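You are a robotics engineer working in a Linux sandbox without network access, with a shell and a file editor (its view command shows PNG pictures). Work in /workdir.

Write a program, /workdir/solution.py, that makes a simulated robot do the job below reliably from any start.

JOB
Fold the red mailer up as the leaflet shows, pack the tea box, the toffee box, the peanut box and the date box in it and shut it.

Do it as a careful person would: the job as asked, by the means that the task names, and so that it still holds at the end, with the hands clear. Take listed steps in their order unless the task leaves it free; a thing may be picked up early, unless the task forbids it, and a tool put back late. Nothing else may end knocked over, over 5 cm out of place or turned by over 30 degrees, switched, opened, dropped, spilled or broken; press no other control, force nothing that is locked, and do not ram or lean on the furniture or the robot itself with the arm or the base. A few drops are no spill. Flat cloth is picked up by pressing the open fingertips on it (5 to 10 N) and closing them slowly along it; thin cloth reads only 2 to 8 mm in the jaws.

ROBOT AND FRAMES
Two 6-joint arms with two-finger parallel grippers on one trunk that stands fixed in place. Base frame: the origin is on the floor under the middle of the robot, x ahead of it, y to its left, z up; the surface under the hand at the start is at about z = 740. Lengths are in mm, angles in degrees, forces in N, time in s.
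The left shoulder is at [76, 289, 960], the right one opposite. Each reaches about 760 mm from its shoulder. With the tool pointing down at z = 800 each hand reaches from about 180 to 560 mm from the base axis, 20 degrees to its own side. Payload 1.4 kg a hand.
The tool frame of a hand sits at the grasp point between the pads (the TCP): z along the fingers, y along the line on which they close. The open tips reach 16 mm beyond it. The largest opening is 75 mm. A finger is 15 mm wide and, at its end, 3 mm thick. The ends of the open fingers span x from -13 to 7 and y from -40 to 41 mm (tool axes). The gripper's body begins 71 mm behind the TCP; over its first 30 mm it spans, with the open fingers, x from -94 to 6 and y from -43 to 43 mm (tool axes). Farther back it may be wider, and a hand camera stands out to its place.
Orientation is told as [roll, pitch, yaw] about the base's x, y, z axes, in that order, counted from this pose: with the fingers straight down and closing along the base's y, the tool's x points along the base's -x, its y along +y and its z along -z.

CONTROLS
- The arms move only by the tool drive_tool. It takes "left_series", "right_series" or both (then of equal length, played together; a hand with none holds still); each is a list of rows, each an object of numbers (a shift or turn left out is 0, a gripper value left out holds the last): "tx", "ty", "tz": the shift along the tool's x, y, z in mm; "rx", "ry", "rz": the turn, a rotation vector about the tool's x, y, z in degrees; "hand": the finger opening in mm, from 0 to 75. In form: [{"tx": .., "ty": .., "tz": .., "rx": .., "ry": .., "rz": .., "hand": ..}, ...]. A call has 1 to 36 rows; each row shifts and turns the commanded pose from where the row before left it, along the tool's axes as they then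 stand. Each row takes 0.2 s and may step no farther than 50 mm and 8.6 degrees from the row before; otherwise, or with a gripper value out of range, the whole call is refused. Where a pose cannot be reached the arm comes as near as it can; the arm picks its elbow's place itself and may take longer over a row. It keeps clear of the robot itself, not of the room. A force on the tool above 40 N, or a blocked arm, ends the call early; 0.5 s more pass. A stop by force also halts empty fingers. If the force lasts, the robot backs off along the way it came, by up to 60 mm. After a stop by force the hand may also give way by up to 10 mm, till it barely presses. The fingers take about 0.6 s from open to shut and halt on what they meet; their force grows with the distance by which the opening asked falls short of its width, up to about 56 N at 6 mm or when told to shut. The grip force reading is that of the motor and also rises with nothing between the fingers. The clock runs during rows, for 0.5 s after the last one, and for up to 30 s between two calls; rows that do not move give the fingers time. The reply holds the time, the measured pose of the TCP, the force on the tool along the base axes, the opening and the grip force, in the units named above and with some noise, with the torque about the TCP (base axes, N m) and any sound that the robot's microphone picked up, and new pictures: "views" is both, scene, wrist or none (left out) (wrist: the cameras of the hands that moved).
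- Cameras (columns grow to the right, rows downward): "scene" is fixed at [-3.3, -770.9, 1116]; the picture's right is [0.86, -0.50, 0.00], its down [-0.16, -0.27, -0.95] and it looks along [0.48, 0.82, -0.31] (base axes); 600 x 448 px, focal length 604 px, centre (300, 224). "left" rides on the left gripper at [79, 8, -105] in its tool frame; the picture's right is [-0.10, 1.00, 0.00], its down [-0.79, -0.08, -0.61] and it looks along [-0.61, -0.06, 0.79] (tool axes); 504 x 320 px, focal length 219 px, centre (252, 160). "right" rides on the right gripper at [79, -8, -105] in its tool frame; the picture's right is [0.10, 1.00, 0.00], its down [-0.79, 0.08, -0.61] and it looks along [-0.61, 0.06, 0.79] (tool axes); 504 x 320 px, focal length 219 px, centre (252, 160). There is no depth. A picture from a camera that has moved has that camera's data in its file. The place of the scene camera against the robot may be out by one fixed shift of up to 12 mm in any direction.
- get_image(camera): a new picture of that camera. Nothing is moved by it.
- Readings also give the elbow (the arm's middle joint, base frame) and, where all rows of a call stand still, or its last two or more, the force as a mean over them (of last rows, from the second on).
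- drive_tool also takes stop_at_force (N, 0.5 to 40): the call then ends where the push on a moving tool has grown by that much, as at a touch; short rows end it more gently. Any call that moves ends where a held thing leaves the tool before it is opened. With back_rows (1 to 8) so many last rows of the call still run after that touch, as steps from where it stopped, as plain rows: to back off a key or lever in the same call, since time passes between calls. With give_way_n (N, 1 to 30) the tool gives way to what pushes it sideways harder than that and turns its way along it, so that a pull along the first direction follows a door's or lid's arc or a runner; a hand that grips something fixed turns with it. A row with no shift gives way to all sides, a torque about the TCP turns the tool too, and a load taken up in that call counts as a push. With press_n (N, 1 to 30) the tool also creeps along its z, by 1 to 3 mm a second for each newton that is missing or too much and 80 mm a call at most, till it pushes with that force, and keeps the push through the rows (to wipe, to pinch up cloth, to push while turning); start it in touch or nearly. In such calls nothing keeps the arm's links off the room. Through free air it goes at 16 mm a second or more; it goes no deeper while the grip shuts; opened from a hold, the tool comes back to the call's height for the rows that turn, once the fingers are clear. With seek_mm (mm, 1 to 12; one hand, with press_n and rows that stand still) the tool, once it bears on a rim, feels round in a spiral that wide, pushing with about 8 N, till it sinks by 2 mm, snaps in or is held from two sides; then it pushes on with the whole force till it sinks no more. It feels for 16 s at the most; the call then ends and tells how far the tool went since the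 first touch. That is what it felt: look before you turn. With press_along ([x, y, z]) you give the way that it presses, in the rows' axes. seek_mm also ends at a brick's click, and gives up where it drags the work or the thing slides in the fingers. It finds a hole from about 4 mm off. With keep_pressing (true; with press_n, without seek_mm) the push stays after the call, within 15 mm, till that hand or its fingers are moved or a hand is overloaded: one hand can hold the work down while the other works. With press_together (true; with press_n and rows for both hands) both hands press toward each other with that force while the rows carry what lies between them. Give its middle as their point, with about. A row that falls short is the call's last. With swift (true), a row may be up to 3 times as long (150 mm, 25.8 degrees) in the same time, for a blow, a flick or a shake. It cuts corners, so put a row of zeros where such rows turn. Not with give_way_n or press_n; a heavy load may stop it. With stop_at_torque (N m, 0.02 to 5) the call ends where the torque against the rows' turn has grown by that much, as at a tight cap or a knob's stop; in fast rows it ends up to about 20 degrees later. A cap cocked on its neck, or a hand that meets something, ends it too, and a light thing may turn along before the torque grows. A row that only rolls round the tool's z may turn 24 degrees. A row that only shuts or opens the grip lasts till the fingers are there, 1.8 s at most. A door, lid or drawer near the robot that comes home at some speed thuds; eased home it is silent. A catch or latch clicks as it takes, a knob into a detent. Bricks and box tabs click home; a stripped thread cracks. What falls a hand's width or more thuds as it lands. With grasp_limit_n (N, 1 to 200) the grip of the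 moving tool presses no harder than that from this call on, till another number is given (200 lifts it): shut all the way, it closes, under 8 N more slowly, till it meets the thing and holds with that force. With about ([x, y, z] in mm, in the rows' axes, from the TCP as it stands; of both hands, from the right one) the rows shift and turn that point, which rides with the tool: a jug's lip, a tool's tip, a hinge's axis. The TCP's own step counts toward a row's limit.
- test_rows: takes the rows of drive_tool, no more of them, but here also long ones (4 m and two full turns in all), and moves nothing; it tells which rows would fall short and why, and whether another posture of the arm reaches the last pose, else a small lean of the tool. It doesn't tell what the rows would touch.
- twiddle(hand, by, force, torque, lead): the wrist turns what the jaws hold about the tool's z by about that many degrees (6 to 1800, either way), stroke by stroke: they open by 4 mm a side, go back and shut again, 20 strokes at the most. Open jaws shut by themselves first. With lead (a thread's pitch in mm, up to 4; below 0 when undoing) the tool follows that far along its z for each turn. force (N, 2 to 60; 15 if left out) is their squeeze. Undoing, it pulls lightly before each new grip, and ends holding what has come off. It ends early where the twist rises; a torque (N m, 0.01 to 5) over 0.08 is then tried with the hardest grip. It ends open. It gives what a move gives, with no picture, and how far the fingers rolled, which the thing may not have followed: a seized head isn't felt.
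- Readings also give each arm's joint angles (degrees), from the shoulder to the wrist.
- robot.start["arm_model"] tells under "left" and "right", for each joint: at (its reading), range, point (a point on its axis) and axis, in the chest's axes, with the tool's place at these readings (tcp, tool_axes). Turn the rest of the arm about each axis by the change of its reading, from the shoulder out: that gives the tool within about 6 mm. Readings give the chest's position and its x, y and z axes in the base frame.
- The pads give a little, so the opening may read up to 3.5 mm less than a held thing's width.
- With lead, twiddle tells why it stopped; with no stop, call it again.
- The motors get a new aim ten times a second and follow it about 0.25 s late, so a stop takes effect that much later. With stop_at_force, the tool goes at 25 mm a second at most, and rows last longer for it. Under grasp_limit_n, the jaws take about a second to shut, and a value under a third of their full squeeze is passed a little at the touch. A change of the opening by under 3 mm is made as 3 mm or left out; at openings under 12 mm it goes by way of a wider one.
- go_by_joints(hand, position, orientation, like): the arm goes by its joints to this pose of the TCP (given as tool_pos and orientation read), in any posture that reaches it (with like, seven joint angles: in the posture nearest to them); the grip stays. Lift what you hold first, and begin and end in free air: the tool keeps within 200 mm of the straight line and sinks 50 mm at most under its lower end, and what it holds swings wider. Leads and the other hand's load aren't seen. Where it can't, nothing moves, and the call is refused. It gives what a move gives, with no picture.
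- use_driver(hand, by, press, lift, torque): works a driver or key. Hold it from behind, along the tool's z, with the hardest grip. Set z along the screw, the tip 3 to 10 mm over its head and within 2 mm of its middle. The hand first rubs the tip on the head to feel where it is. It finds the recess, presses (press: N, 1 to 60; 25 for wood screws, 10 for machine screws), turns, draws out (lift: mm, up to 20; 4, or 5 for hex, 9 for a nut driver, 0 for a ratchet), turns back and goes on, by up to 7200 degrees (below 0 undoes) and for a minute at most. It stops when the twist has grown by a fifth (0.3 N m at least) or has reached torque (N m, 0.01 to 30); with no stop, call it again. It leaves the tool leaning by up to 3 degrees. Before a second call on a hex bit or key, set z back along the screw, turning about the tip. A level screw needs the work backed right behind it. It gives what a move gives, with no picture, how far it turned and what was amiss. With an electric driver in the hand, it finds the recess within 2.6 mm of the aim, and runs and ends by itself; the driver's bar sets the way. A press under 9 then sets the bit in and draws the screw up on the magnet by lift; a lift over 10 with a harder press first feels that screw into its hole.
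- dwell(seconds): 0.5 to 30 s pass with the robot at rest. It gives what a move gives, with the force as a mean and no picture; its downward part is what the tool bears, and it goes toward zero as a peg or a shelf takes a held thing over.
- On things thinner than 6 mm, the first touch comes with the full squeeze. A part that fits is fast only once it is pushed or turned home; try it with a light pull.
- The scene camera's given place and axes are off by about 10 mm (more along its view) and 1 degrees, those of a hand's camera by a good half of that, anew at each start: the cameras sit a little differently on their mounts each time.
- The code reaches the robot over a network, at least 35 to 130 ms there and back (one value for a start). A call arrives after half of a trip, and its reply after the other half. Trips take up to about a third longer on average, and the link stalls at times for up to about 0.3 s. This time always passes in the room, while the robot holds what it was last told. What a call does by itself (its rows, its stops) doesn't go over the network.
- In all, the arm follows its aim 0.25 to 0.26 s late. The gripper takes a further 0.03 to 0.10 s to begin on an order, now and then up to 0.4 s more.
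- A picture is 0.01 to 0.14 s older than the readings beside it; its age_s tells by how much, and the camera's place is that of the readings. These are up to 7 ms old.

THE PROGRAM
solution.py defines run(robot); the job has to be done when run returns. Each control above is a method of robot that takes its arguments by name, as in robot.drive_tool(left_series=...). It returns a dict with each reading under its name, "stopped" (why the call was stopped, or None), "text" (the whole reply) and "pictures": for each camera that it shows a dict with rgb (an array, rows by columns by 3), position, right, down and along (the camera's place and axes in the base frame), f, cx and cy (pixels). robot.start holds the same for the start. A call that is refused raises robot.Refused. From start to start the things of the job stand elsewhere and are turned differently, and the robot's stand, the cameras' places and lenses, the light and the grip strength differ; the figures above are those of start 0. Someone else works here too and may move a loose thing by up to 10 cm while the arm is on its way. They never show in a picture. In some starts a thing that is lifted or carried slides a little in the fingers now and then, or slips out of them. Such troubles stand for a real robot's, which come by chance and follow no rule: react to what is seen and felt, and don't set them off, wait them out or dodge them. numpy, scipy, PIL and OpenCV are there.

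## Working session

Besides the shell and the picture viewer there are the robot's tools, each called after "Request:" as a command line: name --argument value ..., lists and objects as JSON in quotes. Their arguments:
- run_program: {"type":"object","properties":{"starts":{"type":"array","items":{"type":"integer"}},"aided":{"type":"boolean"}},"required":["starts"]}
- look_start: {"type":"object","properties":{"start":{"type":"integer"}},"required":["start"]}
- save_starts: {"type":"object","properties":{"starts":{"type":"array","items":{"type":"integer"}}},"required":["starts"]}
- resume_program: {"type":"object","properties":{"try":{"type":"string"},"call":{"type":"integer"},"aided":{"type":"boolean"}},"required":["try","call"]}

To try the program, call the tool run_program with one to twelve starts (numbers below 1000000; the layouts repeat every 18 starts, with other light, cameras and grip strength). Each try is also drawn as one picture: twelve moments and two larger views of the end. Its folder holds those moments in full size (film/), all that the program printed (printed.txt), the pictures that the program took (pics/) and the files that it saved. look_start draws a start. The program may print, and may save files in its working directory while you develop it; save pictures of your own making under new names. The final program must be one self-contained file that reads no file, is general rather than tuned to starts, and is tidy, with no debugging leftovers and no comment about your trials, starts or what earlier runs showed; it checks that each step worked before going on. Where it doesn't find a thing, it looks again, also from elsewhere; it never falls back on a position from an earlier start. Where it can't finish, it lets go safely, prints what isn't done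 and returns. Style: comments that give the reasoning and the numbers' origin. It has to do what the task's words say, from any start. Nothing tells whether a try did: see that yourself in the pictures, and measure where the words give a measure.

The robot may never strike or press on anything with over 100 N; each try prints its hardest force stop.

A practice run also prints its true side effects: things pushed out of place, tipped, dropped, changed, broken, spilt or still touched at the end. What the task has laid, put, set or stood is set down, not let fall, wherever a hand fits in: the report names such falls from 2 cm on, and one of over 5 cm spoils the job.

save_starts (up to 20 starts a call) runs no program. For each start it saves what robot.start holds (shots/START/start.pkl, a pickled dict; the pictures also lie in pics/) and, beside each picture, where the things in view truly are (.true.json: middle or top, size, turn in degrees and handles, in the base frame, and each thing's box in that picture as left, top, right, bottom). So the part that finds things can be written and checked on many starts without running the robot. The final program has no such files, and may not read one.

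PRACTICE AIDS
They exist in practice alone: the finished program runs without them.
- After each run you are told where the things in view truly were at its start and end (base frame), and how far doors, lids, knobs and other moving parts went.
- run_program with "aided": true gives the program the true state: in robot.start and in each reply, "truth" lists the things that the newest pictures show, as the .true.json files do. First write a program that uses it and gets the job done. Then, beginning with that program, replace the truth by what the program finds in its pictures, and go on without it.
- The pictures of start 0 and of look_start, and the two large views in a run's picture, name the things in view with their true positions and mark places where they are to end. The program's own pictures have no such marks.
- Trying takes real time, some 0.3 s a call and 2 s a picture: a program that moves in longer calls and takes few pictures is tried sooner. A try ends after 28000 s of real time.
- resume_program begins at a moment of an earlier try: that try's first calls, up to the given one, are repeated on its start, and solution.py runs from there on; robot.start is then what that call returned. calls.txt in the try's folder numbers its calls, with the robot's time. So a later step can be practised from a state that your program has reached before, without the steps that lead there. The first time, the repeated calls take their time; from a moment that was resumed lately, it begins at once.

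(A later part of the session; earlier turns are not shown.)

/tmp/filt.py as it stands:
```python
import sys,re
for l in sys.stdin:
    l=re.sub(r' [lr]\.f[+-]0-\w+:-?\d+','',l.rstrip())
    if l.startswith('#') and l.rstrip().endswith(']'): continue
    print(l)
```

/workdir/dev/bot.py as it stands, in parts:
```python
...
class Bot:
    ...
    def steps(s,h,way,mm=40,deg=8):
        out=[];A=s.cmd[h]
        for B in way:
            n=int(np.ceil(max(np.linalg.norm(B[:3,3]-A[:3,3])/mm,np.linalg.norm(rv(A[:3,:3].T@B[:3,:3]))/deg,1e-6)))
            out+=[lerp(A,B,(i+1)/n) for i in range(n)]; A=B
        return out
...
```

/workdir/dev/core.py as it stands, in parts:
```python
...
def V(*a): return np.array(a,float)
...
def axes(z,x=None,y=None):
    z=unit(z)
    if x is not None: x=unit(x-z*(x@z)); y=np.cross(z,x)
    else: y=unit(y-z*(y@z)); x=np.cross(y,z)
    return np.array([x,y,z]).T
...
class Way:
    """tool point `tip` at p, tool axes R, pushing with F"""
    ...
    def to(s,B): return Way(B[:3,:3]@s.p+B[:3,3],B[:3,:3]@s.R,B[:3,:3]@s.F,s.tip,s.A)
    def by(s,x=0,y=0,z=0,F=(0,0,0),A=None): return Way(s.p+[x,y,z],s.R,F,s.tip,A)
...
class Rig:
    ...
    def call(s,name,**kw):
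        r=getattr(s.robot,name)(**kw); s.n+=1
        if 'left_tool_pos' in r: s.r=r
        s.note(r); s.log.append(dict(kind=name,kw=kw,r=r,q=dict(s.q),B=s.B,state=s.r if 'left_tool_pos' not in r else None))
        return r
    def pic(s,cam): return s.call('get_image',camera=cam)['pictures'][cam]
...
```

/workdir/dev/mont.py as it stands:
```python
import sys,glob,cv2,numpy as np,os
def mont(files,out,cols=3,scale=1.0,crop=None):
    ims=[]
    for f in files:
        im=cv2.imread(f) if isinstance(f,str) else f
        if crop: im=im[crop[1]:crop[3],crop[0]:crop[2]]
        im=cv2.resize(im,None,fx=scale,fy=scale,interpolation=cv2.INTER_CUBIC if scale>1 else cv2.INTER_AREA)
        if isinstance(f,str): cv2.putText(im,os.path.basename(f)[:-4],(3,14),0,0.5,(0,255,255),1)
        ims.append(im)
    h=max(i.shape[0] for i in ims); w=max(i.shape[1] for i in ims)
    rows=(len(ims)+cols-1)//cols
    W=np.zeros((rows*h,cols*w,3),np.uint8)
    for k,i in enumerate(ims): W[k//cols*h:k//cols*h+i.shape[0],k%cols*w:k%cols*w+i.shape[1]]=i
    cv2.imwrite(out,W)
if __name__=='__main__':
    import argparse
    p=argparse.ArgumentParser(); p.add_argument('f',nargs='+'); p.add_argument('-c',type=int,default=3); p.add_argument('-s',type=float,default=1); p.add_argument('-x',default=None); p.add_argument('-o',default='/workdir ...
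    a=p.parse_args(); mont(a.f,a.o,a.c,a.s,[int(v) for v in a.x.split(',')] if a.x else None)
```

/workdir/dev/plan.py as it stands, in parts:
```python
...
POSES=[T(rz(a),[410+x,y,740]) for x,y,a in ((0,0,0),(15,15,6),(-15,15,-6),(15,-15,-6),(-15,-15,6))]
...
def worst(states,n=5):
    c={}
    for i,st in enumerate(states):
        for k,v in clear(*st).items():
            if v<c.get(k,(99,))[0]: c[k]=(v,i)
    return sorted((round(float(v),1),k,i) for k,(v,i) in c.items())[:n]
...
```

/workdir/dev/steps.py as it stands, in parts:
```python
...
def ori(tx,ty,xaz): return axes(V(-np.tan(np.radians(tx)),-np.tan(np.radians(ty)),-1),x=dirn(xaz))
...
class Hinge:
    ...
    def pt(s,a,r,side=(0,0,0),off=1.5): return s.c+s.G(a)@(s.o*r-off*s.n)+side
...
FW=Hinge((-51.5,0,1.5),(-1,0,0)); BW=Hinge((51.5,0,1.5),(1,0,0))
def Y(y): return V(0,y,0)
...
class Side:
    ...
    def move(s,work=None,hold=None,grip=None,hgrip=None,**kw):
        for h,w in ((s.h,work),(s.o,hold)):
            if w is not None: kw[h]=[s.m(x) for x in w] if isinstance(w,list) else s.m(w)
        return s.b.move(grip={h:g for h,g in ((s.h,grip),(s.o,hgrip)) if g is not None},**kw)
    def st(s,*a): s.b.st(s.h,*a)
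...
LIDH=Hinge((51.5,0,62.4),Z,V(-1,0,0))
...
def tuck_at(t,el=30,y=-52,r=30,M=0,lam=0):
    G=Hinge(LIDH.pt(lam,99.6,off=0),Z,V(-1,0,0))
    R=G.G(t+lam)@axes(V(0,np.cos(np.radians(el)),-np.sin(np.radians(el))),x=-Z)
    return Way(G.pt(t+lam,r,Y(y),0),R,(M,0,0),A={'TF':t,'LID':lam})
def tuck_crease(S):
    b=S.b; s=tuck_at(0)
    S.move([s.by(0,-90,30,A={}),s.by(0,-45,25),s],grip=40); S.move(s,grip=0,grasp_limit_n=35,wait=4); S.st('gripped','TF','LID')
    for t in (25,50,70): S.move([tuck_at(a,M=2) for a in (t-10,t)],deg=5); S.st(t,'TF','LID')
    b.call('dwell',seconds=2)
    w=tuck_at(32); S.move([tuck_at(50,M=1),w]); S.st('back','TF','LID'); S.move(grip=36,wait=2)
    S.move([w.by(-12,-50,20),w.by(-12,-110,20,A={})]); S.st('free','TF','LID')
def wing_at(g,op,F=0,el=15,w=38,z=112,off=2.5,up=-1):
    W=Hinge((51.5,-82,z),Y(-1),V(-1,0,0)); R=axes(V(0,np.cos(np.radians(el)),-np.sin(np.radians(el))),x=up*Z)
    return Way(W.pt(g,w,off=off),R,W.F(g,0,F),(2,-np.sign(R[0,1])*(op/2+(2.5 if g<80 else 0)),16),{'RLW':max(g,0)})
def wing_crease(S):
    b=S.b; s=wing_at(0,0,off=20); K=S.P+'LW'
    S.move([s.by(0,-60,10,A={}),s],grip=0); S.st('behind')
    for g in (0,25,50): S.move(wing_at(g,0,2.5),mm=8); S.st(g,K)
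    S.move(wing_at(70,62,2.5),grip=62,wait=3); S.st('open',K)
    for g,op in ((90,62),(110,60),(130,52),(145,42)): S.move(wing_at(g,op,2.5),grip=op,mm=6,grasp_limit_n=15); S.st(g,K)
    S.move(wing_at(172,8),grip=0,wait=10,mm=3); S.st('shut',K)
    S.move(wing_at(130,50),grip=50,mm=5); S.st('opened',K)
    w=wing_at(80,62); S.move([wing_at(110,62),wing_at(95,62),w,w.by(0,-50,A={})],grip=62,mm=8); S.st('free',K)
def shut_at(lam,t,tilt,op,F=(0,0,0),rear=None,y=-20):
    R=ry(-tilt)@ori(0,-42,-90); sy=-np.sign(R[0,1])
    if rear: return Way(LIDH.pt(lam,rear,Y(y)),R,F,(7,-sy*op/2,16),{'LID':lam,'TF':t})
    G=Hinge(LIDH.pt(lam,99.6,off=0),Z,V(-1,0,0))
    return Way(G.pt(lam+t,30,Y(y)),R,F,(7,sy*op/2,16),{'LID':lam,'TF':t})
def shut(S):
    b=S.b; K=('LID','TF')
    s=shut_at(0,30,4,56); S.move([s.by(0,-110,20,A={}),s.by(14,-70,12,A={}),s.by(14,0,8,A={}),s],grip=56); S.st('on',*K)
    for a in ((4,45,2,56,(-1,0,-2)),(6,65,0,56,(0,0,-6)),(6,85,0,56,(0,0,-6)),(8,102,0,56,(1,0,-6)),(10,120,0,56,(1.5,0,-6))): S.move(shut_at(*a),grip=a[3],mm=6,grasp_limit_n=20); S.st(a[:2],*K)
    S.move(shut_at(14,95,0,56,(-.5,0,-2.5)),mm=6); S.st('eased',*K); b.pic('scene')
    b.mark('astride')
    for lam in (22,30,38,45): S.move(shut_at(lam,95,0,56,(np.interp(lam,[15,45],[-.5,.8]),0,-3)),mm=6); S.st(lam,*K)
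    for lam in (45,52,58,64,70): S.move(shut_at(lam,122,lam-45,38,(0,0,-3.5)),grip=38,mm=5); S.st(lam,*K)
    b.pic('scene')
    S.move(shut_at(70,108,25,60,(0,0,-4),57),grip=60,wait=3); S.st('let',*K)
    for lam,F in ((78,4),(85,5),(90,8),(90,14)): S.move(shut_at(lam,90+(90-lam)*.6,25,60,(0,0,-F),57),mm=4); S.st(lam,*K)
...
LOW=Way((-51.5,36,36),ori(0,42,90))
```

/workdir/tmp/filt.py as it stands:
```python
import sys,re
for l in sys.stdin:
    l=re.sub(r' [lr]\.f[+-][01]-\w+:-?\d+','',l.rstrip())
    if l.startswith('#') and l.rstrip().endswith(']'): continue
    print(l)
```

View /workdir/runs/043_start17/film.png

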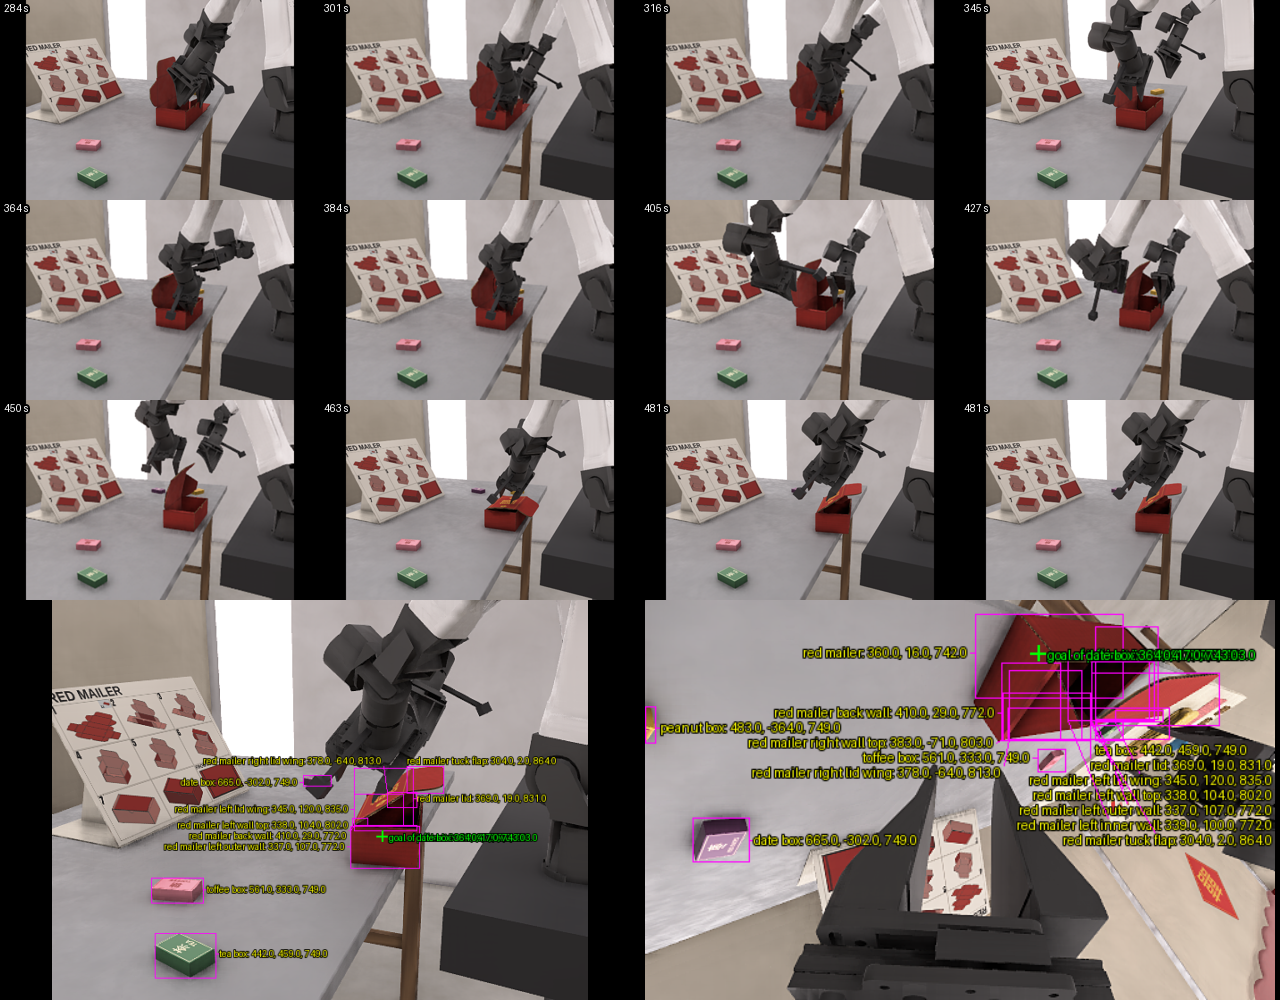

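```bash
cd /workdir && cat > tmp/s6.py <<'E'
import sys; sys.path.insert(0,'/workdir/dev')
from plan import *
from steps import *
A0=dict(FW=90,BW=90,RFE=90,RBE=90,LFE=90,LBE=90,LOW=90,LWT=85,LIW=95,ROW=90,RWT=85,RIW=95)
for H in (LOW,Way((-51.5,46,46),ori(0,56,90))):
  for el in (20,30):
    print(el)
    for t in (0,40,70,100,120,135):
        w=tuck_at(t,el,M=2,lam=3)
        print('  ',t,ik('right',w.to(POSES[0]).M)[0].round(),worst([({**A0,**w.A},{'right':(w,3),'left':(H,3)},{'right':['TF'],'left':['FW']})],4))
A0.update(RLW=92,LLW=92)
for s in (45,55,62):
    print('s',s)
    for lam,tilt,t,op in ((0,0,70,50),(0,0,130,50),(0,0,172,7),(35,35,172,7),(72,72,172,7),(72,40,130,25),(72,10,100,42),(90,10,90,42)):
        R=ry(-tilt)@ori(0,-s,-90); sy=-np.sign(R[0,1])
        w=Way(LIDH.pt(lam,72 if t>75 else 115,Y(5)),R,(0,0,-4),(7,-sy*op/2,16),{'LID':lam,'TF':t})
        print('  ',lam,tilt,ik('right',w.to(POSES[0]).M)[0].round(),[c for c in worst([({**A0,**w.A},{'right':(w,op)},{'right':['TF','LID']})],8) if c[1][-2:]!='TF' and c[1][-3:]!='LID'][:3])
E
python3 tmp/s6.py
```

```text
20
   0 [ 13.  24. 104.  18.  24. -56.] [(4.2, 'l.hand-arm', 0), (5.0, 'l.f+1-FW', 0), (5.0, 'r.f+1-TF', 0), (12.9, 'l.f+1-LIW', 0)]
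   40 [ 17.  13. 138. -34.  34. -67.] [(5.0, 'l.f+1-FW', 0), (5.0, 'r.f+1-TF', 0), (7.2, 'l.arm-card', 0), (7.2, 'l.f+3-hand', 0)]
   70 [ 19.  27. 151. -78.  39. -81.] [(-3.9, 'r.j4', 0), (1.1, 'l.body-TF', 0), (5.0, 'l.f+1-FW', 0), (5.0, 'r.f+1-TF', 0)]
   100 [  19.   55.  146. -117.   39.  -97.] [(-113.0, 'r.j4', 0), (0.1, 'l.body-TF', 0), (5.0, 'l.f+1-FW', 0), (5.0, 'r.f+1-TF', 0)]
   120 [  18.   69.  134. -131.   36. -107.] [(-158.4, 'r.j4', 0), (-1.7, 'r.body-ROW', 0), (1.2, 'r.body-FW', 0), (1.4, 'r.body-RFE', 0)]
   135 [  17.   77.  122. -137.   34. -113.] [(-180.3, 'r.j4', 0), (-7.2, 'r.f+4-ROW', 0), (-7.0, 'r.f+4-RFE', 0), (-7.0, 'r.f+4-RWT', 0)]
30
   0 [ 16.  24.  97.  31.  35. -60.] [(-5.7, 'l.hand-arm', 0), (5.0, 'l.f+1-FW', 0), (5.0, 'r.f+1-TF', 0), (10.9, 'l.f+3-hand', 0)]
   40 [ 22.   7. 137. -25.  47. -69.] [(4.4, 'l.f+3-hand', 0), (4.5, 'l.hand-arm', 0), (5.0, 'l.f+1-FW', 0), (5.0, 'r.f+1-TF', 0)]
   70 [ 25.  23. 154. -77.  54. -81.] [(1.1, 'l.body-TF', 0), (5.0, 'l.f+1-FW', 0), (5.0, 'r.f+1-TF', 0), (7.2, 'l.f-3-hand', 0)]
   100 [  25.   57.  148. -123.   55.  -97.] [(-127.2, 'r.j4', 0), (0.1, 'l.body-TF', 0), (5.0, 'l.f+1-FW', 0), (5.0, 'r.f+1-TF', 0)]
   120 [  23.   74.  133. -138.   51. -106.] [(-174.9, 'r.j4', 0), (-12.9, 'r.body-ROW', 0), (-11.3, 'r.body-RWT', 0), (-10.4, 'r.body-FW', 0)]
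   135 [  21.   83.  119. -142.   47. -112.] [(-192.3, 'r.j4', 0), (-17.1, 'r.body-ROW', 0), (-14.8, 'r.body-RFE', 0), (-14.5, 'r.body-FW', 0)]
20
   0 [ 13.  24. 104.  18.  24. -56.] [(1.9, 'l.f+1-LIW', 0), (1.9, 'l.f+1-LWT', 0), (5.0, 'l.f+1-FW', 0), (5.0, 'r.f+1-TF', 0)]
   40 [ 17.  13. 138. -34.  34. -67.] [(1.9, 'l.f+1-LIW', 0), (1.9, 'l.f+1-LWT', 0), (5.0, 'l.f+1-FW', 0), (5.0, 'r.f+1-TF', 0)]
   70 [ 19.  27. 151. -78.  39. -81.] [(-3.9, 'r.j4', 0), (1.9, 'l.f+1-LIW', 0), (1.9, 'l.f+1-LWT', 0), (2.6, 'l.body-TF', 0)]
   100 [  19.   55.  146. -117.   39.  -97.] [(-113.0, 'r.j4', 0), (1.9, 'l.f+1-LIW', 0), (1.9, 'l.f+1-LWT', 0), (2.7, 'l.body-TF', 0)]
   120 [  18.   69.  134. -131.   36. -107.] [(-158.4, 'r.j4', 0), (-1.7, 'r.body-ROW', 0), (1.2, 'r.body-FW', 0), (1.4, 'r.body-RFE', 0)]
   135 [  17.   77.  122. -137.   34. -113.] [(-180.3, 'r.j4', 0), (-7.2, 'r.f+4-ROW', 0), (-7.0, 'r.f+4-RFE', 0), (-7.0, 'r.f+4-RWT', 0)]
30
   0 [ 16.  24.  97.  31.  35. -60.] [(1.9, 'l.f+1-LIW', 0), (1.9, 'l.f+1-LWT', 0), (5.0, 'l.f+1-FW', 0), (5.0, 'r.f+1-TF', 0)]
   40 [ 22.   7. 137. -25.  47. -69.] [(1.9, 'l.f+1-LIW', 0), (1.9, 'l.f+1-LWT', 0), (5.0, 'l.f+1-FW', 0), (5.0, 'r.f+1-TF', 0)]
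   70 [ 25.  23. 154. -77.  54. -81.] [(1.9, 'l.f+1-LIW', 0), (1.9, 'l.f+1-LWT', 0), (2.6, 'l.body-TF', 0), (5.0, 'l.f+1-FW', 0)]
   100 [  25.   57.  148. -123.   55.  -97.] [(-127.2, 'r.j4', 0), (1.9, 'l.f+1-LIW', 0), (1.9, 'l.f+1-LWT', 0), (2.7, 'l.body-TF', 0)]
   120 [  23.   74.  133. -138.   51. -106.] [(-174.9, 'r.j4', 0), (-12.9, 'r.body-ROW', 0), (-11.3, 'r.body-RWT', 0), (-10.4, 'r.body-FW', 0)]
   135 [  21.   83.  119. -142.   47. -112.] [(-192.3, 'r.j4', 0), (-17.1, 'r.body-ROW', 0), (-14.8, 'r.body-RFE', 0), (-14.5, 'r.body-FW', 0)]
s 45
   0 0 [ 29.  30.  83.  41.  52. -52.] [(72.5, 'r.cam-RLW', 0), (94.1, 'r.j4', 0)]
   0 0 [ 29.  32.  89.  32.  52. -52.] [(42.1, 'r.cam-RLW', 0), (66.5, 'r.f+0-BW', 0), (69.0, 'r.f+0-FW', 0)]
   0 0 [ 28.  37.  82.  36.  51. -53.] [(42.1, 'r.cam-RLW', 0), (66.5, 'r.f+0-BW', 0), (80.2, 'r.arm-card', 0)]
   35 35 [ 39.  17. 130. -20.  73. -57.] [(42.1, 'r.cam-RLW', 0), (48.0, 'r.body-FW', 0), (62.8, 'r.cam-RWT', 0)]
   72 72 [ 50.  46. 149. -93.  94. -76.] [(-47.5, 'r.j4', 0), (-23.1, 'r.plat', 0), (9.9, 'r.f+3-FW', 0)]
   72 40 [ 44.  22. 142. -41.  79. -57.] [(10.3, 'r.f+0-FW', 0), (31.2, 'r.plat', 0), (44.1, 'r.cam-ROW', 0)]
   72 10 [ 37.  21. 122.  -0.  60. -47.] [(11.5, 'r.f+0-FW', 0), (50.4, 'r.cam-RLW', 0), (54.0, 'r.f-3-BW', 0)]
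   90 10 [ 37.  24. 125.  -6.  61. -47.] [(7.9, 'r.f+0-FW', 0), (44.9, 'r.cam-ROW', 0), (45.4, 'r.cam-RWT', 0)]
s 55
   0 0 [ 26.  27.  93.  28.  43. -50.] [(59.7, 'r.cam-RLW', 0), (95.5, 'r.arm-card', 0)]
   0 0 [ 26.  30.  98.  20.  43. -50.] [(32.3, 'r.f-2-RLW', 0), (62.9, 'r.f+0-BW', 0), (63.4, 'r.f+0-FW', 0)]
   0 0 [ 25.  34.  92.  23.  42. -51.] [(32.3, 'r.f+2-RLW', 0), (62.9, 'r.f+0-BW', 0), (66.2, 'r.arm-card', 0)]
   35 35 [ 34.  18. 134. -30.  60. -58.] [(32.3, 'r.f+2-RLW', 0), (40.3, 'r.body-FW', 0), (52.9, 'r.cam-RWT', 0)]
   72 72 [ 44.  49. 150. -99.  78. -77.] [(-59.8, 'r.j4', 0), (-10.7, 'r.plat', 0), (6.9, 'r.f+2-FW', 0)]
   72 40 [ 39.  25. 146. -52.  66. -58.] [(9.2, 'r.f+0-FW', 0), (28.9, 'r.plat', 0), (33.9, 'r.cam-ROW', 0)]
   72 10 [ 33.  22. 129. -14.  51. -46.] [(11.7, 'r.f+0-FW', 0), (41.7, 'r.cam-RLW', 0), (46.6, 'r.cam-ROW', 0)]
   90 10 [ 33.  26. 131. -19.  51. -46.] [(7.9, 'r.f+0-FW', 0), (34.5, 'r.cam-ROW', 0), (34.9, 'r.cam-RWT', 0)]
s 62
   0 0 [ 24.  25. 100.  18.  36. -47.] [(51.7, 'r.cam-RLW', 0), (78.6, 'r.j5', 0), (86.6, 'r.arm-card', 0)]
   0 0 [ 24.  30. 104.   9.  36. -47.] [(22.0, 'r.f-3-RLW', 0), (59.7, 'r.arm-card', 0), (62.3, 'r.f+0-BW', 0)]
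   0 0 [ 23.  33.  98.  13.  36. -48.] [(22.0, 'r.f+3-RLW', 0), (56.8, 'r.arm-card', 0), (62.3, 'r.f+0-BW', 0)]
   35 35 [ 31.  21. 136. -38.  52. -58.] [(22.0, 'r.f+3-RLW', 0), (38.2, 'r.body-FW', 0), (46.0, 'r.cam-ROW', 0)]
   72 72 [  39.   51.  150. -102.   66.  -78.] [(-63.2, 'r.j4', 0), (0.9, 'r.plat', 0), (4.9, 'r.f+4-FW', 0)]
   72 40 [ 35.  29. 147. -60.  57. -58.] [(8.0, 'r.f+1-FW', 0), (25.4, 'r.f+2-RLW', 0), (28.2, 'r.cam-ROW', 0)]
   72 10 [ 30.  24. 132. -24.  44. -44.] [(11.7, 'r.f+0-FW', 0), (32.4, 'r.f+2-RLW', 0), (38.6, 'r.cam-ROW', 0)]
   90 10 [ 30.  28. 134. -30.  44. -44.] [(7.9, 'r.f+0-FW', 0), (17.7, 'r.table', 0), (28.7, 'r.cam-ROW', 0)]
```

```bash
cd /workdir && python3 - <<'E'
s=open('dev/steps.py').read()
i=s.index('def tuck_crease')
s=s[:i]+'''def tuck_crease(S):
    b=S.b; s=tuck_at(0)
    S.move([s.by(0,-90,30,A={}),s.by(0,-45,25),s],grip=40); S.move(s,grip=0,grasp_limit_n=35,wait=4); S.st('gripped','TF','LID')
    for t,lam in ((25,0),(50,-6),(80,-18),(110,-34)): S.move([tuck_at(t-12,M=3,lam=lam*.75),tuck_at(t,M=3.5,lam=lam)],deg=5,mm=8); S.st(t,'TF','LID')
    b.call('dwell',seconds=2)
    w=tuck_at(52); S.move([tuck_at(80,M=1,lam=-15),w],mm=10); S.st('back','TF','LID'); S.move(grip=30,wait=2)
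    S.move([w.by(-20,-50,16),w.by(-20,-110,16,A={})]); S.st('free','TF','LID')
def wing_at(g,op,F=0,el=15,w=40,z=110,off=2.5,up=-1):
    W=Hinge((51.5-3.3*F*max(0,np.cos(np.radians(g))),-82,z),Y(-1),V(-1,0,0)); R=axes(V(0,np.cos(np.radians(el)),-np.sin(np.radians(el))),x=up*Z)
    return Way(W.pt(g,w,off=off),R,W.F(g,0,F),(2,-np.sign(R[0,1])*(op/2+(2.5 if g<80 else 0)),16),{'RLW':max(g,0)})
def wing_crease(S):
    b=S.b; s=wing_at(0,0,off=20); K=S.P+'LW'
    S.move([s.by(0,-60,10,A={}),s],grip=0); S.st('behind')
    for g in (0,12,25,40,55): S.move(wing_at(g,0,3.5),mm=8); S.st(g,K,'LID')
    S.move(wing_at(70,62,3),grip=62,wait=3); S.st('open',K)
    for g,op in ((90,62),(110,60),(130,52),(145,42)): S.move(wing_at(g,op,3),grip=op,mm=6,grasp_limit_n=15); S.st(g,K)
    S.move(wing_at(172,8),grip=0,wait=10,mm=3); S.st('shut',K)
    S.move(wing_at(130,50),grip=50,mm=5); S.st('opened',K)
    w=wing_at(80,62); S.move([wing_at(110,62),wing_at(95,62),w,w.by(0,-50,A={})],grip=62,mm=8); S.st('free',K)
def shut_at(lam,t,tilt,op,F=(0,0,0),rear=None,y=0):
    R=ry(-tilt)@ori(0,-42,-90); sy=-np.sign(R[0,1])
    if rear: return Way(LIDH.pt(lam,rear,Y(y)),R,F,(7,-sy*op/2,16),{'LID':lam,'TF':t})
    G=Hinge(LIDH.pt(lam,99.6,off=0),Z,V(-1,0,0))
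    return Way(G.pt(lam+t,39,Y(y)),R,F,(7,sy*op/2,16),{'LID':lam,'TF':t})
def shut(S):
    b=S.b; K=('LID','TF')
    s=shut_at(0,52,0,60); S.move([s.by(0,-110,20,A={}),s.by(6,-70,20,A={}),s.by(6,0,16,A={}),s],grip=60); S.st('on',*K)
    for a in ((6,65,0,60,(0,0,-4)),(8,85,0,60,(.3,0,-4)),(8,102,-5,56,(.7,0,-4.5)),(10,120,-10,50,(1,0,-4.5))): S.move(shut_at(*a),grip=a[3],mm=6,grasp_limit_n=20); S.st(a[:2],*K)
    S.move(shut_at(12,122,-8,38,(0,0,-4.5),67),grip=38,mm=4,wait=3); S.st('astride',*K)
    for lam in (22,32,42,50,56): S.move(shut_at(lam,122,lam-20,38,(-.3,0,np.interp(lam,[20,50],[-4.5,-3.2])),67),mm=6); S.st(lam,*K)
    for lam,tilt,op,t,F in ((63,32,38,113,3),(70,22,38,101,3),(77,14,50,97,4),(85,14,56,93,5),(90,14,56,90,8),(90,14,56,90,14)): S.move(shut_at(lam,t,tilt,op,(0,0,-F),67),grip=op,mm=4); S.st(lam,*K)
    w=shut_at(90,90,14,56,rear=67); S.move([w,w.by(z=10)],mm=4); S.st('up',*K); S.move([w.by(z=60),w.by(0,-120,80)]); S.st('off',*K); b.pic('scene')
LOW=Way((-51.5,36,36),ori(0,42,90))
'''
open('dev/steps.py','w').write(s)
E
./dry | python3 tmp/filt.py
```

```text
dry time 135
```

Request:
resume_program --try "042_start17" --call 170 --aided true

```text
start 17: the program ran to its end; ended at 483 s after 74 calls; force stops 0; side effects: none; picture: runs/044_start17/film.png
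truly, at the start (base frame, mm): red mailer middle [432.0, 25.0, 741.0], turned -90.0 degrees; tea box middle [442.0, 459.0, 749.0], turned -10.0 degrees; red mailer inside top [436.0, 25.0, 743.0], turned -90.0 degrees; toffee box middle [561.0, 333.0, 749.0], turned 17.0 degrees; peanut box middle [483.0, -364.0, 749.0], turned -113.0 degrees; date box middle [665.0, -302.0, 749.0], turned 169.0 degrees; red mailer left front ear middle [352.0, 137.0, 741.0], turned to -0.0 degrees (shut 90.0, open 0.0); red mailer front wall middle [351.0, 25.0, 741.0], turned to 0.0 degrees (shut 90.0, open 0.0); red mailer left outer wall middle [433.0, 149.0, 741.0], turned to -0.0 degrees (shut 90.0, open 0.0); red mailer left wall top middle [433.0, 182.0, 741.0], turned to -0.0 degrees (shut 90.0, open 0.0); red mailer left inner wall middle [433.0, 215.0, 741.0], turned to -0.0 degrees (shut 90.0, open 0.0); red mailer left back ear middle [513.0, 137.0, 741.0], turned to 0.0 degrees (shut 90.0, open 0.0); red mailer right front ear middle [351.0, -88.0, 741.0], turned to -0.0 degrees (shut 90.0, open 0.0); red mailer back wall middle [514.0, 24.0, 741.0], turned to -0.0 degrees (shut 90.0, open 0.0); red mailer right outer wall middle [432.0, -99.0, 741.0], turned to -0.0 degrees (shut 90.0, open 0.0); red mailer left lid wing middle [595.0, 128.0, 741.0], turned to 0.0 degrees (shut 90.0, open 0.0)
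truly, at the end (base frame, mm): red mailer middle [402.0, 10.0, 741.0], turned -88.0 degrees; tea box middle [442.0, 459.0, 749.0], turned -10.0 degrees; toffee box middle [561.0, 333.0, 749.0], turned 17.0 degrees; peanut box middle [483.0, -364.0, 749.0], turned -113.0 degrees; date box middle [665.0, -302.0, 749.0], turned 169.0 degrees; red mailer left wall top middle [399.0, 101.0, 803.0], turned to 82.4 degrees (shut 90.0, open 0.0); red mailer left lid wing middle [400.0, 92.0, 778.0], turned to 92.2 degrees (shut 90.0, open 0.0); red mailer left outer wall middle [399.0, 104.0, 772.0], turned to 89.6 degrees (shut 90.0, open 0.0); red mailer left inner wall middle [399.0, 97.0, 774.0], turned to 96.8 degrees (shut 90.0, open 0.0); red mailer lid middle [402.0, 10.0, 800.0], turned to 91.5 degrees (shut 90.0, open 0.0); red mailer front wall middle [350.0, 9.0, 772.0], turned to 89.3 degrees (shut 90.0, open 0.0); red mailer right wall top middle [404.0, -80.0, 803.0], turned to 86.7 degrees (shut 90.0, open 0.0); red mailer tuck flap middle [353.0, 9.0, 771.0], turned to 88.1 degrees (shut 90.0, open 0.0); red mailer right front ear middle [375.0, -80.0, 771.0], turned to 89.4 degrees (shut 90.0, open 0.0); red mailer right outer wall middle [404.0, -83.0, 772.0], turned to 89.6 degrees (shut 90.0, open 0.0); red mailer back wall middle [452.0, 12.0, 772.0], turned to 91.2 degrees (shut 90.0, open 0.0)
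truly, parts that move: red mailer left front ear turns from 90 (shut) to 0 (open) degrees: -0 at the start, -0 to -0 on the way, -0 at the end; red mailer front wall turns from 90 (shut) to 0 (open) degrees: 0 at the start, 0 to 91.3 on the way, 89.3 at the end; red mailer left outer wall turns from 90 (shut) to 0 (open) degrees: -0 at the start, -0 to 89.6 on the way, 89.6 at the end; red mailer left wall top turns from 90 (shut) to 0 (open) degrees: -0 at the start, -0 to 82.5 on the way, 82.4 at the end; red mailer left inner wall turns from 90 (shut) to 0 (open) degrees: -0 at the start, -0 to 96.8 on the way, 96.8 at the end; red mailer left back ear turns from 90 (shut) to 0 (open) degrees: 0 at the start, 0 to 0 on the way, 0 at the end; red mailer right front ear turns from 90 (shut) to 0 (open) degrees: -0 at the start, -0 to 89.5 on the way, 89.4 at the end; red mailer back wall turns from 90 (shut) to 0 (open) degrees: -0 at the start, -0 to 91.3 on the way, 91.2 at the end
```

```bash
cd /workdir && ./o 90
```

```text
173 pinch l [-53.9  37.7  32.9] F [ -0.1   0.7 -13.9] op3 [416, 8, 742] -89.0  BW=89 FW=90 LBE=89 LFE=90 LIW=97 LLW=1 LOW=90 LWT=82 RBE=89 RFE=89 RIW=93 RLW=1 ROW=90 RWT=87 TF=-1
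175 gripped r [ 50.9 -51.9 190.8] F [-0.2 -0.3  0.2] op2 [416, 8, 742] -89.0  LID=2 TF=-2
176 25 r [ 40.6 -54.3 190.5] F [ 4.4  1.7 -1.4] op2 [416, 8, 742] -89.0  LID=4 TF=20
177 50 r [ 42.8 -54.1 185.6] F [ 5.9  2.9 -1.9] op2 [416, 8, 742] -89.0  BW=89 LID=-0 TF=45
178 80 r [ 57.1 -53.4 173.9] F [ 5.   1.7 -1.1] op2 [416, 8, 741] -89.0  BW=86 LID=-9 TF=74
179 110 r [ 79.  -54.4 157.3] F [ 5.1  1.8 -0.8] op2 [417, 8, 741] -89.0  BW=84 LID=-20 TF=103
181 back r [ 28.9 -51.6 184.9] F [ 2.2  2.1 -1.5] op2 [417, 8, 743] -89.0 2 BW=91 FW=91 LID=-2 TF=52
183 free r [   7.6 -162.5  197.4] F [ 1.9  1.6 -1. ] op30 [417, 8, 742] -89.0 1 LID=-5 TF=52
== mark tuck 183
184 behind r [  71.1 -121.7  110.6] F [-0.2 -0.1 -0.2] op0 [417, 8, 742] -89.0 1 FW=90
185 0 r [  36.  -119.3  111. ] F [-2.4 -0.4 -0.4] op0 [416, 8, 743] -89.0 2 FW=91 LID=-5 RLW=17
186 12 r [  27.2 -118.4  110.1] F [-2.2  0.2 -0.5] op0 [416, 8, 743] -89.0 2 LID=-5 RLW=25
187 25 r [  18.6 -115.7  110.1] F [-2.   0.6 -0.1] op0 [416, 8, 744] -89.0 2 BW=95 LID=-5 RLW=35
188 40 r [  12.1 -111.6  110.2] F [-0.5  2.2  0.1] op0 [416, 7, 744] -89.0 2 LID=-5 RLW=46
189 55 r [   7.4 -103.7  110.4] F [-0.5  2.2  0.2] op0 [416, 7, 743] -89.0 2 LID=-5 RLW=61
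190 open r [  6.8 -94.6 112.5] F [-0.2  1.7  0.2] op62 [416, 8, 742] -89.0  BW=92 FW=90 LID=1 RLW=78
191 90 r [  9.  -81.5 113. ] F [ 0.2  1.8 -0.1] op62 [416, 8, 742] -89.0  RLW=96
192 110 r [ 14.5 -69.  114. ] F [1.3 2.4 0.5] op62 [416, 8, 742] -89.0  LID=-0 RLW=113
193 130 r [ 25.1 -57.3 114.9] F [1.  1.5 0.1] op53 [416, 8, 741] -89.0  LID=-3 RLW=131
194 145 r [ 36.5 -50.8 114.7] F [ 0.8  1.1 -0. ] op44 [416, 8, 742] -89.0  BW=90 LID=-4 RLW=145
195 shut r [ 44.9 -44.7 111. ] F [-0.4  0.9 -1.3] op8 [416, 8, 742] -89.0  BW=92 LID=-1 RLW=172 TF=43
196 opened r [ 15.4 -58.7 109. ] F [0.6 0.3 0.3] op50 [416, 8, 742] -89.0  LID=-2 RLW=126
197 free r [  11.2 -142.   109.8] F [ 1.2  0.7 -0.1] op62 [416, 8, 742] -89.0  BW=90 RLW=91
== mark rwing 201
205 pinch r [-55.6 -41.6  30.7] F [ -0.5  -0.4 -14.2] op3 [412, 8, 742] -89.0  
206 behind l [ 72.  119.7 112.2] F [ 0.9  0.2 -0.2] op0 [412, 8, 742] -89.0  
207 0 l [ 34.4 119.  110.5] F [-1.8  0.3 -0.4] op0 [412, 8, 743] -89.0 1 BW=94 FW=91 LID=-2 LLW=10
208 12 l [ 28.  118.5 110.7] F [-1.7 -0.5 -0.5] op0 [412, 8, 743] -89.0 2 LID=-2 LLW=15
209 25 l [ 19.7 115.8 110. ] F [-2.1 -0.6 -0.3] op0 [412, 8, 743] -89.0 2 LID=-2 LLW=27
210 40 l [ 12.7 111.  110.6] F [-1.8 -1.5 -0.3] op0 [412, 8, 743] -89.0 2 LID=-2 LLW=39
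211 55 l [  7.4 102.9 110.9] F [-0.6 -1.9 -0.1] op0 [412, 8, 743] -89.0 2 LID=-2 LLW=54
212 open l [  8.5  93.7 113. ] F [-0.1 -1.6 -0.2] op62 [412, 8, 742] -89.0  BW=92 FW=90 LLW=72
213 90 l [ 10.1  80.6 113.6] F [ 0.4 -1.7 -0.4] op62 [412, 8, 742] -89.0  LID=-0 LLW=92
214 110 l [ 15.6  68.  114.3] F [ 0.4 -1.5 -0.5] op59 [412, 8, 741] -89.0  BW=91 LID=-2 LLW=114
215 130 l [ 26.5  57.5 114.2] F [ 0.1 -1.4 -1.3] op53 [412, 8, 741] -89.0  LID=-3 LLW=134 TF=45
216 145 l [ 37.7  50.4 114. ] F [ 0.9 -1.3 -0.5] op44 [412, 8, 741] -89.0  BW=90 LID=-5 LLW=150
217 shut l [ 41.3  42.3 109.4] F [ 0.1 -0.1 -1. ] op7 [412, 8, 741] -89.0  LID=-0 LLW=172
218 opened l [ 15.5  58.2 109.6] F [ 1.2 -0.7  0.3] op50 [412, 8, 741] -89.0  LID=-2 LLW=126
219 free l [ 14.6 141.3 111.6] F [ 0.5 -0.4 -0.5] op62 [412, 8, 742] -89.0  LLW=92
== mark lwing 219
== mark wings 224
225 on l [ 24.   -1.5 189.4] F [ 0.3 -0.8 -1.7] op60 [412, 9, 741] -89.0  LID=-1 TF=53
226 (6, 65) l [  6.8   3.9 168.9] F [-0.2 -0.7 -3.4] op60 [412, 10, 741] -89.0  BW=91 LID=6 TF=70
227 (8, 85) l [  1.1   4.1 156.7] F [ 0.3 -1.4 -4.3] op60 [412, 10, 741] -89.0  LID=9 TF=86
228 (8, 102) l [  0.7   3.9 146.3] F [ 1.  -1.4 -4.9] op57 [412, 10, 741] -89.0  LID=9 TF=101
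229 (10, 120) l [  5.1   2.9 133.8] F [ 1.  -0.8 -4.4] op50 [412, 10, 741] -89.0  LID=7 TF=121
230 astride l [ 35.5   2.6 122.7] F [ 0.6 -0.8 -5. ] op38 [407, 11, 741] -89.0  LID=8 TF=127
231 22 l [ 24.6   3.6 121. ] F [ 0.7 -1.4 -6.1] op38 [405, 11, 741] -89.0  LID=16 TF=128
232 32 l [ 15.4   3.4 118.4] F [ 1.5 -2.1 -6.8] op38 [403, 11, 741] -89.0  LID=23 TF=130
233 42 l [  6.    3.5 113. ] F [ 2.4 -2.8 -6.7] op38 [403, 11, 741] -89.0  LID=33 TF=130
234 50 l [ -1.1   3.2 107.2] F [ 4.  -3.6 -7.2] op38 [403, 11, 741] -89.0  LID=42 TF=130
235 56 l [-4.4  1.4 99.6] F [-0.  -0.2 -2.2] op38 [405, 9, 741] -89.0  LID=50 TF=130
236 63 l [-3.9  0.7 98.2] F [-0.4 -0.1 -2.6] op39 [406, 8, 741] -89.0  LID=51 TF=129
237 70 l [-4.8 -1.1 94.5] F [ 1.1 -1.7 -5.5] op39 [407, 7, 741] -89.0  LID=55 TF=124
238 77 l [-8.  -0.6 82.4] F [ 0.7 -1.3 -5.9] op50 [407, 7, 741] -89.0  LID=68 TF=105
239 85 l [-17.8   4.5  64.8] F [ 0.7 -1.  -5.6] op56 [404, 9, 741] -88.0  FW=89 LID=86 TF=94
240 90 l [-21.7   7.   58.4] F [ 1.4 -1.9 -9.2] op56 [401, 11, 741] -88.0  LID=91 TF=88
241 90 l [-23.3   9.3  56. ] F [  1.5  -2.  -15.7] op56 [401, 11, 741] -88.0  LID=91 TF=88
242 up l [-14.9  -1.   76.6] F [ 1.4 -1.3 -2.4] op56 [402, 10, 741] -88.0  LID=92 TF=88
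243 off l [-15.2 119.6 145.8] F [ 0.7 -0.6 -0.8] op56 [402, 10, 741] -88.0  LID=92 TF=88
== mark shut 244
== mark end 244
```

View /workdir/runs/044_start17/film.png

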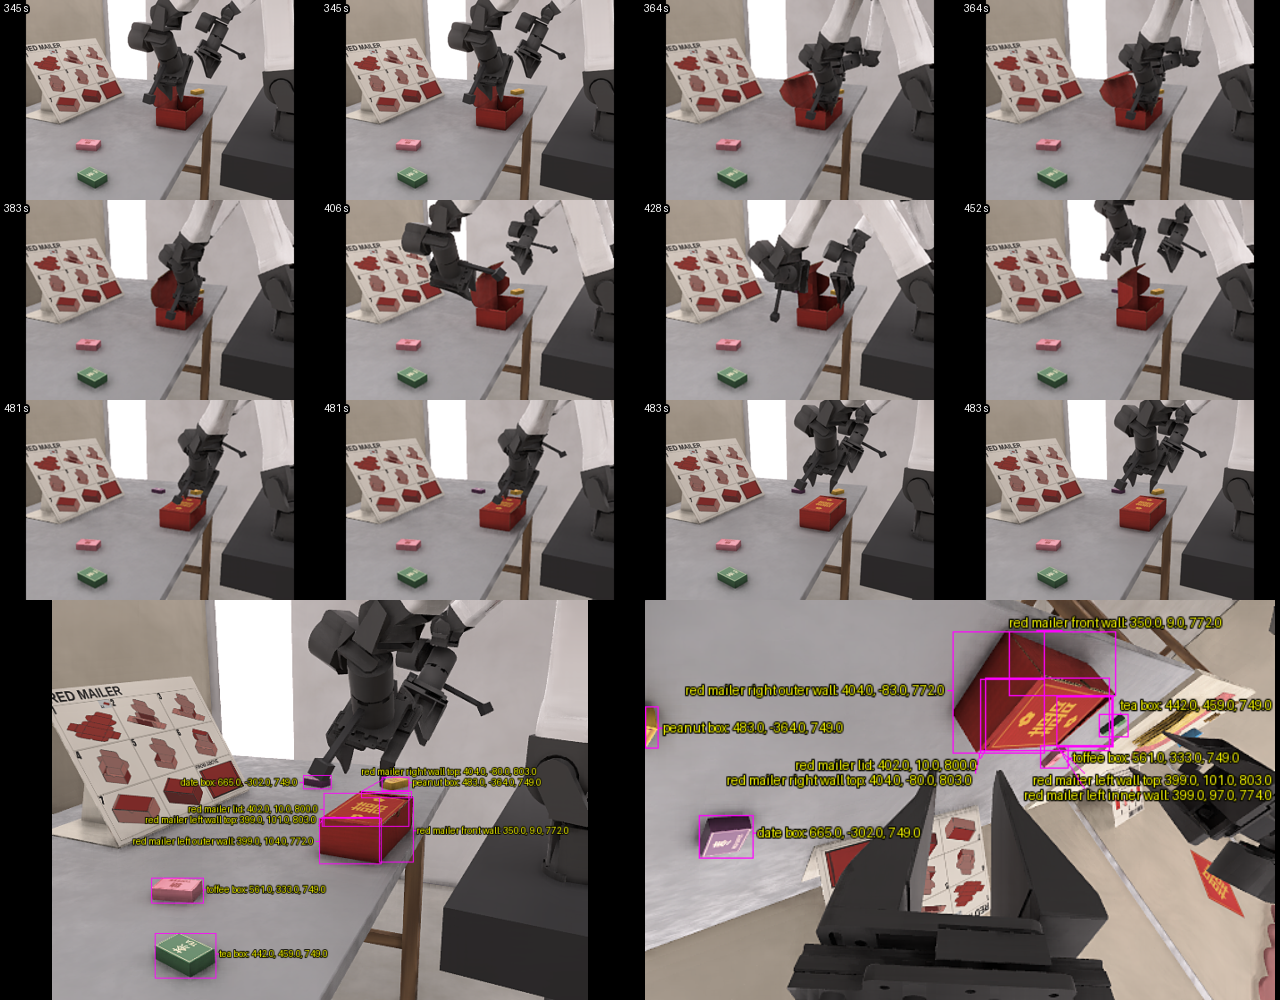

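```bash
cd /workdir && cp dev/steps.py tmp/steps_044.py; cat tmp/rect2.py tmp/fit.py; cat start0/pics/000_left.json; python3 - <<'E'
import pickle
s=pickle.load(open('/workdir/shots/17/start.pkl','rb'))
print(s.keys()); print({k:v for k,v in s['pictures']['left'].items() if k!='rgb'}); print(s['arm_model']['left'])
E
```

```text
import sys; sys.path.insert(0,'dev')
from kin import *
from mont import mont
import pickle,cv2
from scipy.optimize import least_squares
from scipy.ndimage import map_coordinates
np.set_printoptions(precision=1,suppress=True,linewidth=170)
log=pickle.load(open('runs/003_start17/log.pkl','rb'))
def camT(c): return T(np.array([c['right'],c['down'],c['along']]).T,c['position'])
B=T(rz(-90.17),[432.26,24.56,740])
half=[(0,-102),(9,-111.8),(90,-111.8),(90,-109),(118,-109),(135,-95),(135,-60),(128,-53),(125,-50),(154,-50),(161,-47.5),(218,-45),(218,45),(161,47.5),(154,50),(125,50),(128,53),(135,60),(135,95),(118,109),(92,110),(86,114),(106,127),(120,147),(126,165),(126,188),(84,207),(76,213),(76,250),(72,260),(60,266.6),(0,266.6)]
def redness(rgb):
    a=rgb.astype('f4'); return (a[...,0]-0.5*(a[...,1]+a[...,2]))
def proj(C,c,P):
    Q=(P-C[:3,3])@C[:3,:3]
    return np.stack([Q[...,0]/Q[...,2]*c['f']+c['cx']-.5,Q[...,1]/Q[...,2]*c['f']+c['cy']-.5],-1),Q[...,2]
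def samples(half):
    P=[];N=[]
    for sg in (1,-1):
        H=np.array(half,float)
        for a,b in zip(H[:-1],H[1:]):
            L=np.linalg.norm(b-a); n=max(1,int(L/3)); d=(b-a)/L
            for t in (np.arange(n)+.5)/n:
                p=a+t*(b-a); P.append([p[0]*sg,p[1],3]); N.append([d[1]*sg,-d[0],0])
    return np.array(P),np.array(N)
def align(c,C,P,N):
    red=redness(c['rgb']); gray=c['rgb'].astype('f4').max(-1)
    fing=cv2.dilate(cv2.erode((gray<85).astype('u1'),np.ones((5,5))),np.ones((11,11)))
    for R in (14,8,4,3,2):
        p,z=proj(C,c,P); p2,_=proj(C,c,P+np.cross(N,[0,0,1])); t=p2-p; t/=np.linalg.norm(t,axis=1)[:,None]
        n=np.stack([t[:,1],-t[:,0]],1); n*=np.sign(((proj(C,c,P+N)[0]-p)*n).sum(1))[:,None]
        s=np.arange(-R,R+.01,.5); X=p[:,None]+s[None,:,None]*n[:,None]
        ok=(z>10)&(X[...,0].min(1)>1)&(X[...,0].max(1)<502)&(X[...,1].min(1)>1)&(X[...,1].max(1)<318)
        v=map_coordinates(red,[X[...,1],X[...,0]],order=1); 
        ok&=map_coordinates(fing,[p[:,1],p[:,0]],order=0)==0
        g=v[:,:-2]-v[:,2:]; k=g.argmax(1); ok&=(g.max(1)>20)&(k>0)&(k<g.shape[1]-1); k=np.clip(k,1,g.shape[1]-2); i=np.arange(len(k))
        d=(g[i,k-1]-g[i,k+1])/(2*(g[i,k-1]-2*g[i,k]+g[i,k+1])-1e-9)
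        q=p+(s[k+1]+d*.5)[:,None]*n
        def f(x):
            C2=C@T(Rv(x[:3]),x[3:]); return np.r_[((proj(C2,c,P[ok])[0]-q[ok])*n[ok]).sum(1),x[:3]*.05,x[3:]*.02]
        o=least_squares(f,np.zeros(6),loss='cauchy',f_scale=max(.5,R/6)); C=C@T(Rv(o.x[:3]),o.x[3:])
    return C,ok.sum(),np.median(abs(o.fun)),fing
if __name__=='__main__':
  import os
  if os.path.exists('tmp/half.py'): exec(open('tmp/half.py').read())
  P,N=samples(half); k=4
  v,u=np.mgrid[275:-120:-1/k,-230:230:1/k]; G=np.stack([u,v,3+0*u],-1)
  acc=0;W=0;out=[]
  for i,e in enumerate(log):
    for n,c in e['r'].get('pictures',{}).items():
        if n!='scene' and 1<i<33:
            C0=inv(B)@camT(c); C,m,res,fing=align(c,C0,P,N)
            D=C@inv(C0); tcp=inv(B)@pose(e['r'],n)
            print(i,n,m,round(res,2),'rot',B[:3,:3]@rv(D[:3,:3]),'tcp',B[:3,:3]@((D@tcp)[:3,3]-tcp[:3,3]),q6(e['r'],n))
            out.append((n,q6(e['r'],n),B@C,camT(c),res))
            p,z=proj(C,c,G); p=p.astype('f4'); p[z<5]=-9
            im=cv2.remap(c['rgb'],p[...,0],p[...,1],cv2.INTER_CUBIC).astype('f4')
            w=cv2.remap((1-fing).astype('f4'),p[...,0],p[...,1],cv2.INTER_LINEAR)*(C[2,3]/np.linalg.norm(G-C[:3,3],axis=-1))**3*(150/np.maximum(z,50))**3*(res<.6)
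            w=w**2; acc=acc+im*w[...,None]; W=W+w
  im=(acc+acc[:,::-1])/((W+W[:,::-1])[...,None]+1e-12)
  im=im.clip(0,255).astype('u1')[...,::-1].copy()
  pickle.dump(out,open('tmp/al.pkl','wb'))
  for a in range(0,230,10):
      cv2.line(im,((a+230)*k,0),((a+230)*k,8),(0,0,0)); cv2.putText(im,str(a),((a+230)*k-10,22),0,.4,(0,0,0))
      for b in range(-120,280,10): cv2.circle(im,((a+230)*k,(275-b)*k),1,(0,255,255),-1)
  for b in range(-120,280,10): cv2.putText(im,str(b),(455*k-20,(275-b)*k+4),0,.4,(0,0,0))
  H=np.array(half); 
  for p in H: cv2.circle(im,(int((p[0]+230)*k),int((275-p[1])*k)),3,(0,255,0),1)
  cv2.imwrite('tmp/m.png',im[:,220*k:])
import sys; sys.path.insert(0,'dev')
from kin import *
import pickle
from scipy.optimize import least_squares
np.set_printoptions(precision=2,suppress=True,linewidth=170)
out=pickle.load(open('tmp/al.pkl','rb'))
def grav(side,q):
    F=chain(side,q)
    pts=[(1,F[1]@[0,0,132,1],1.24),(2,F[2]@[-55,0,120,1],0.85),(3,F[3]@[0,0,55,1],.46),(4,F[4]@[0,0,30,1],.35),(5,F[5]@[0,0,90,1],.6)]
    s=SG[side]; ax=[-s*F[0][:3,2],F[1][:3,1],F[2][:3,1],F[3][:3,1],-s*F[4][:3,0],-s*F[5][:3,2]]
    return np.array([sum(np.cross(p[:3]-F[j][:3,3],[0,0,-9.81e-3*m])@ax[j] for k,p,m in pts if k>=j) for j in range(6)])
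for side in SG:
    D=[o for o in out if o[0]==side]
    for mode in (0,1):
        def model(x,o):
            q=o[1]; X=inv(fk(side,q))@o[3]
            qq=q+x[:6]+(x[12:18]*grav(side,q) if mode else 0)
            return fk(side,qq)@X@T(Rv(x[6:9]),x[9:12])
        def f(x):
            r=[]
            for o in D:
                E=inv(model(x,o))@o[2]; r+=list(rv(E[:3,:3])/.2)+list((E@[0,0,150,1])[:3]-[0,0,150])
            return np.r_[r,x[:6]/3,x[6:9]/.6,x[9:12]/4,x[12:]/1]
        o=least_squares(f,np.zeros(18),loss='soft_l1')
        R=o.fun[:len(D)*6].reshape(-1,6)*[.2,.2,.2,1,1,1]
        print(side,mode,o.x,'\n rms',R.std(0))
    for d,r in zip(D,R): print(r,d[1],grav(side,d[1]))
{"position": [241.0, 99.2, 1056.9], "right": [0.101, 0.9948, 0.0138], "down": [0.7883, -0.0885, 0.6089], "along": [0.607, -0.0505, -0.7932], "f": 218.6, "cx": 252.0, "cy": 160.0, "age_s": 0.021}dict_keys(['stopped', 'text', 'clock', 'left_tool_pos', 'left_orientation', 'left_wrist_force', 'left_torque', 'left_opening', 'left_grip_force', 'left_joint angles', 'left_elbow', 'right_tool_pos', 'right_orientation', 'right_wrist_force', 'right_torque', 'right_opening', 'right_grip_force', 'right_joint angles', 'right_elbow', 'chest position', 'chest axes', 'pictures', 'arm_model'])
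{'position': array([ 229. ,  135.1, 1112.1]), 'right': array([ 0.0948,  0.9955, -0.0069]), 'down': array([ 0.7876, -0.0708,  0.6121]), 'along': array([ 0.6088, -0.0635, -0.7907]), 'f': 218.6, 'cx': 252.0, 'cy': 160.0, 'age_s': 0.137}
{'at': [30.36, 15.24, 0.0, 80.75, 83.86, 89.59, 30.46], 'range': [[-148.0, 173.0], [-88.0, 118.0], [0.0, 0.0], [2.0, 175.0], [-88.0, 88.0], [2.0, 178.0], [-118.0, 118.0]], 'point': [[60.0, 300.0, -40.9], [77.2, 289.9, 0.0], [77.2, 289.9, 0.0], [137.1, 254.8, 254.7], [352.7, 128.5, 288.8], [387.0, 108.4, 214.9], [352.9, 128.1, 179.5]], 'axis': [[0.0, 0.0, -1.0], [0.5055, 0.8628, 0.0], [0.0, 0.0, 0.0], [0.5055, 0.8628, 0.0], [0.5055, 0.8628, 0.0], [0.8628, -0.5055, 0.0027], [0.0013, 0.0075, 1.0]], 'slides': [False, False, False, False, False, False, False], 'tcp': [308.7, 127.1, 48.6], 'tool_axes': [[-1.0, -0.0016, 0.0013], [-0.0016, 1.0, -0.0075], [-0.0013, -0.0075, -1.0]]}
```

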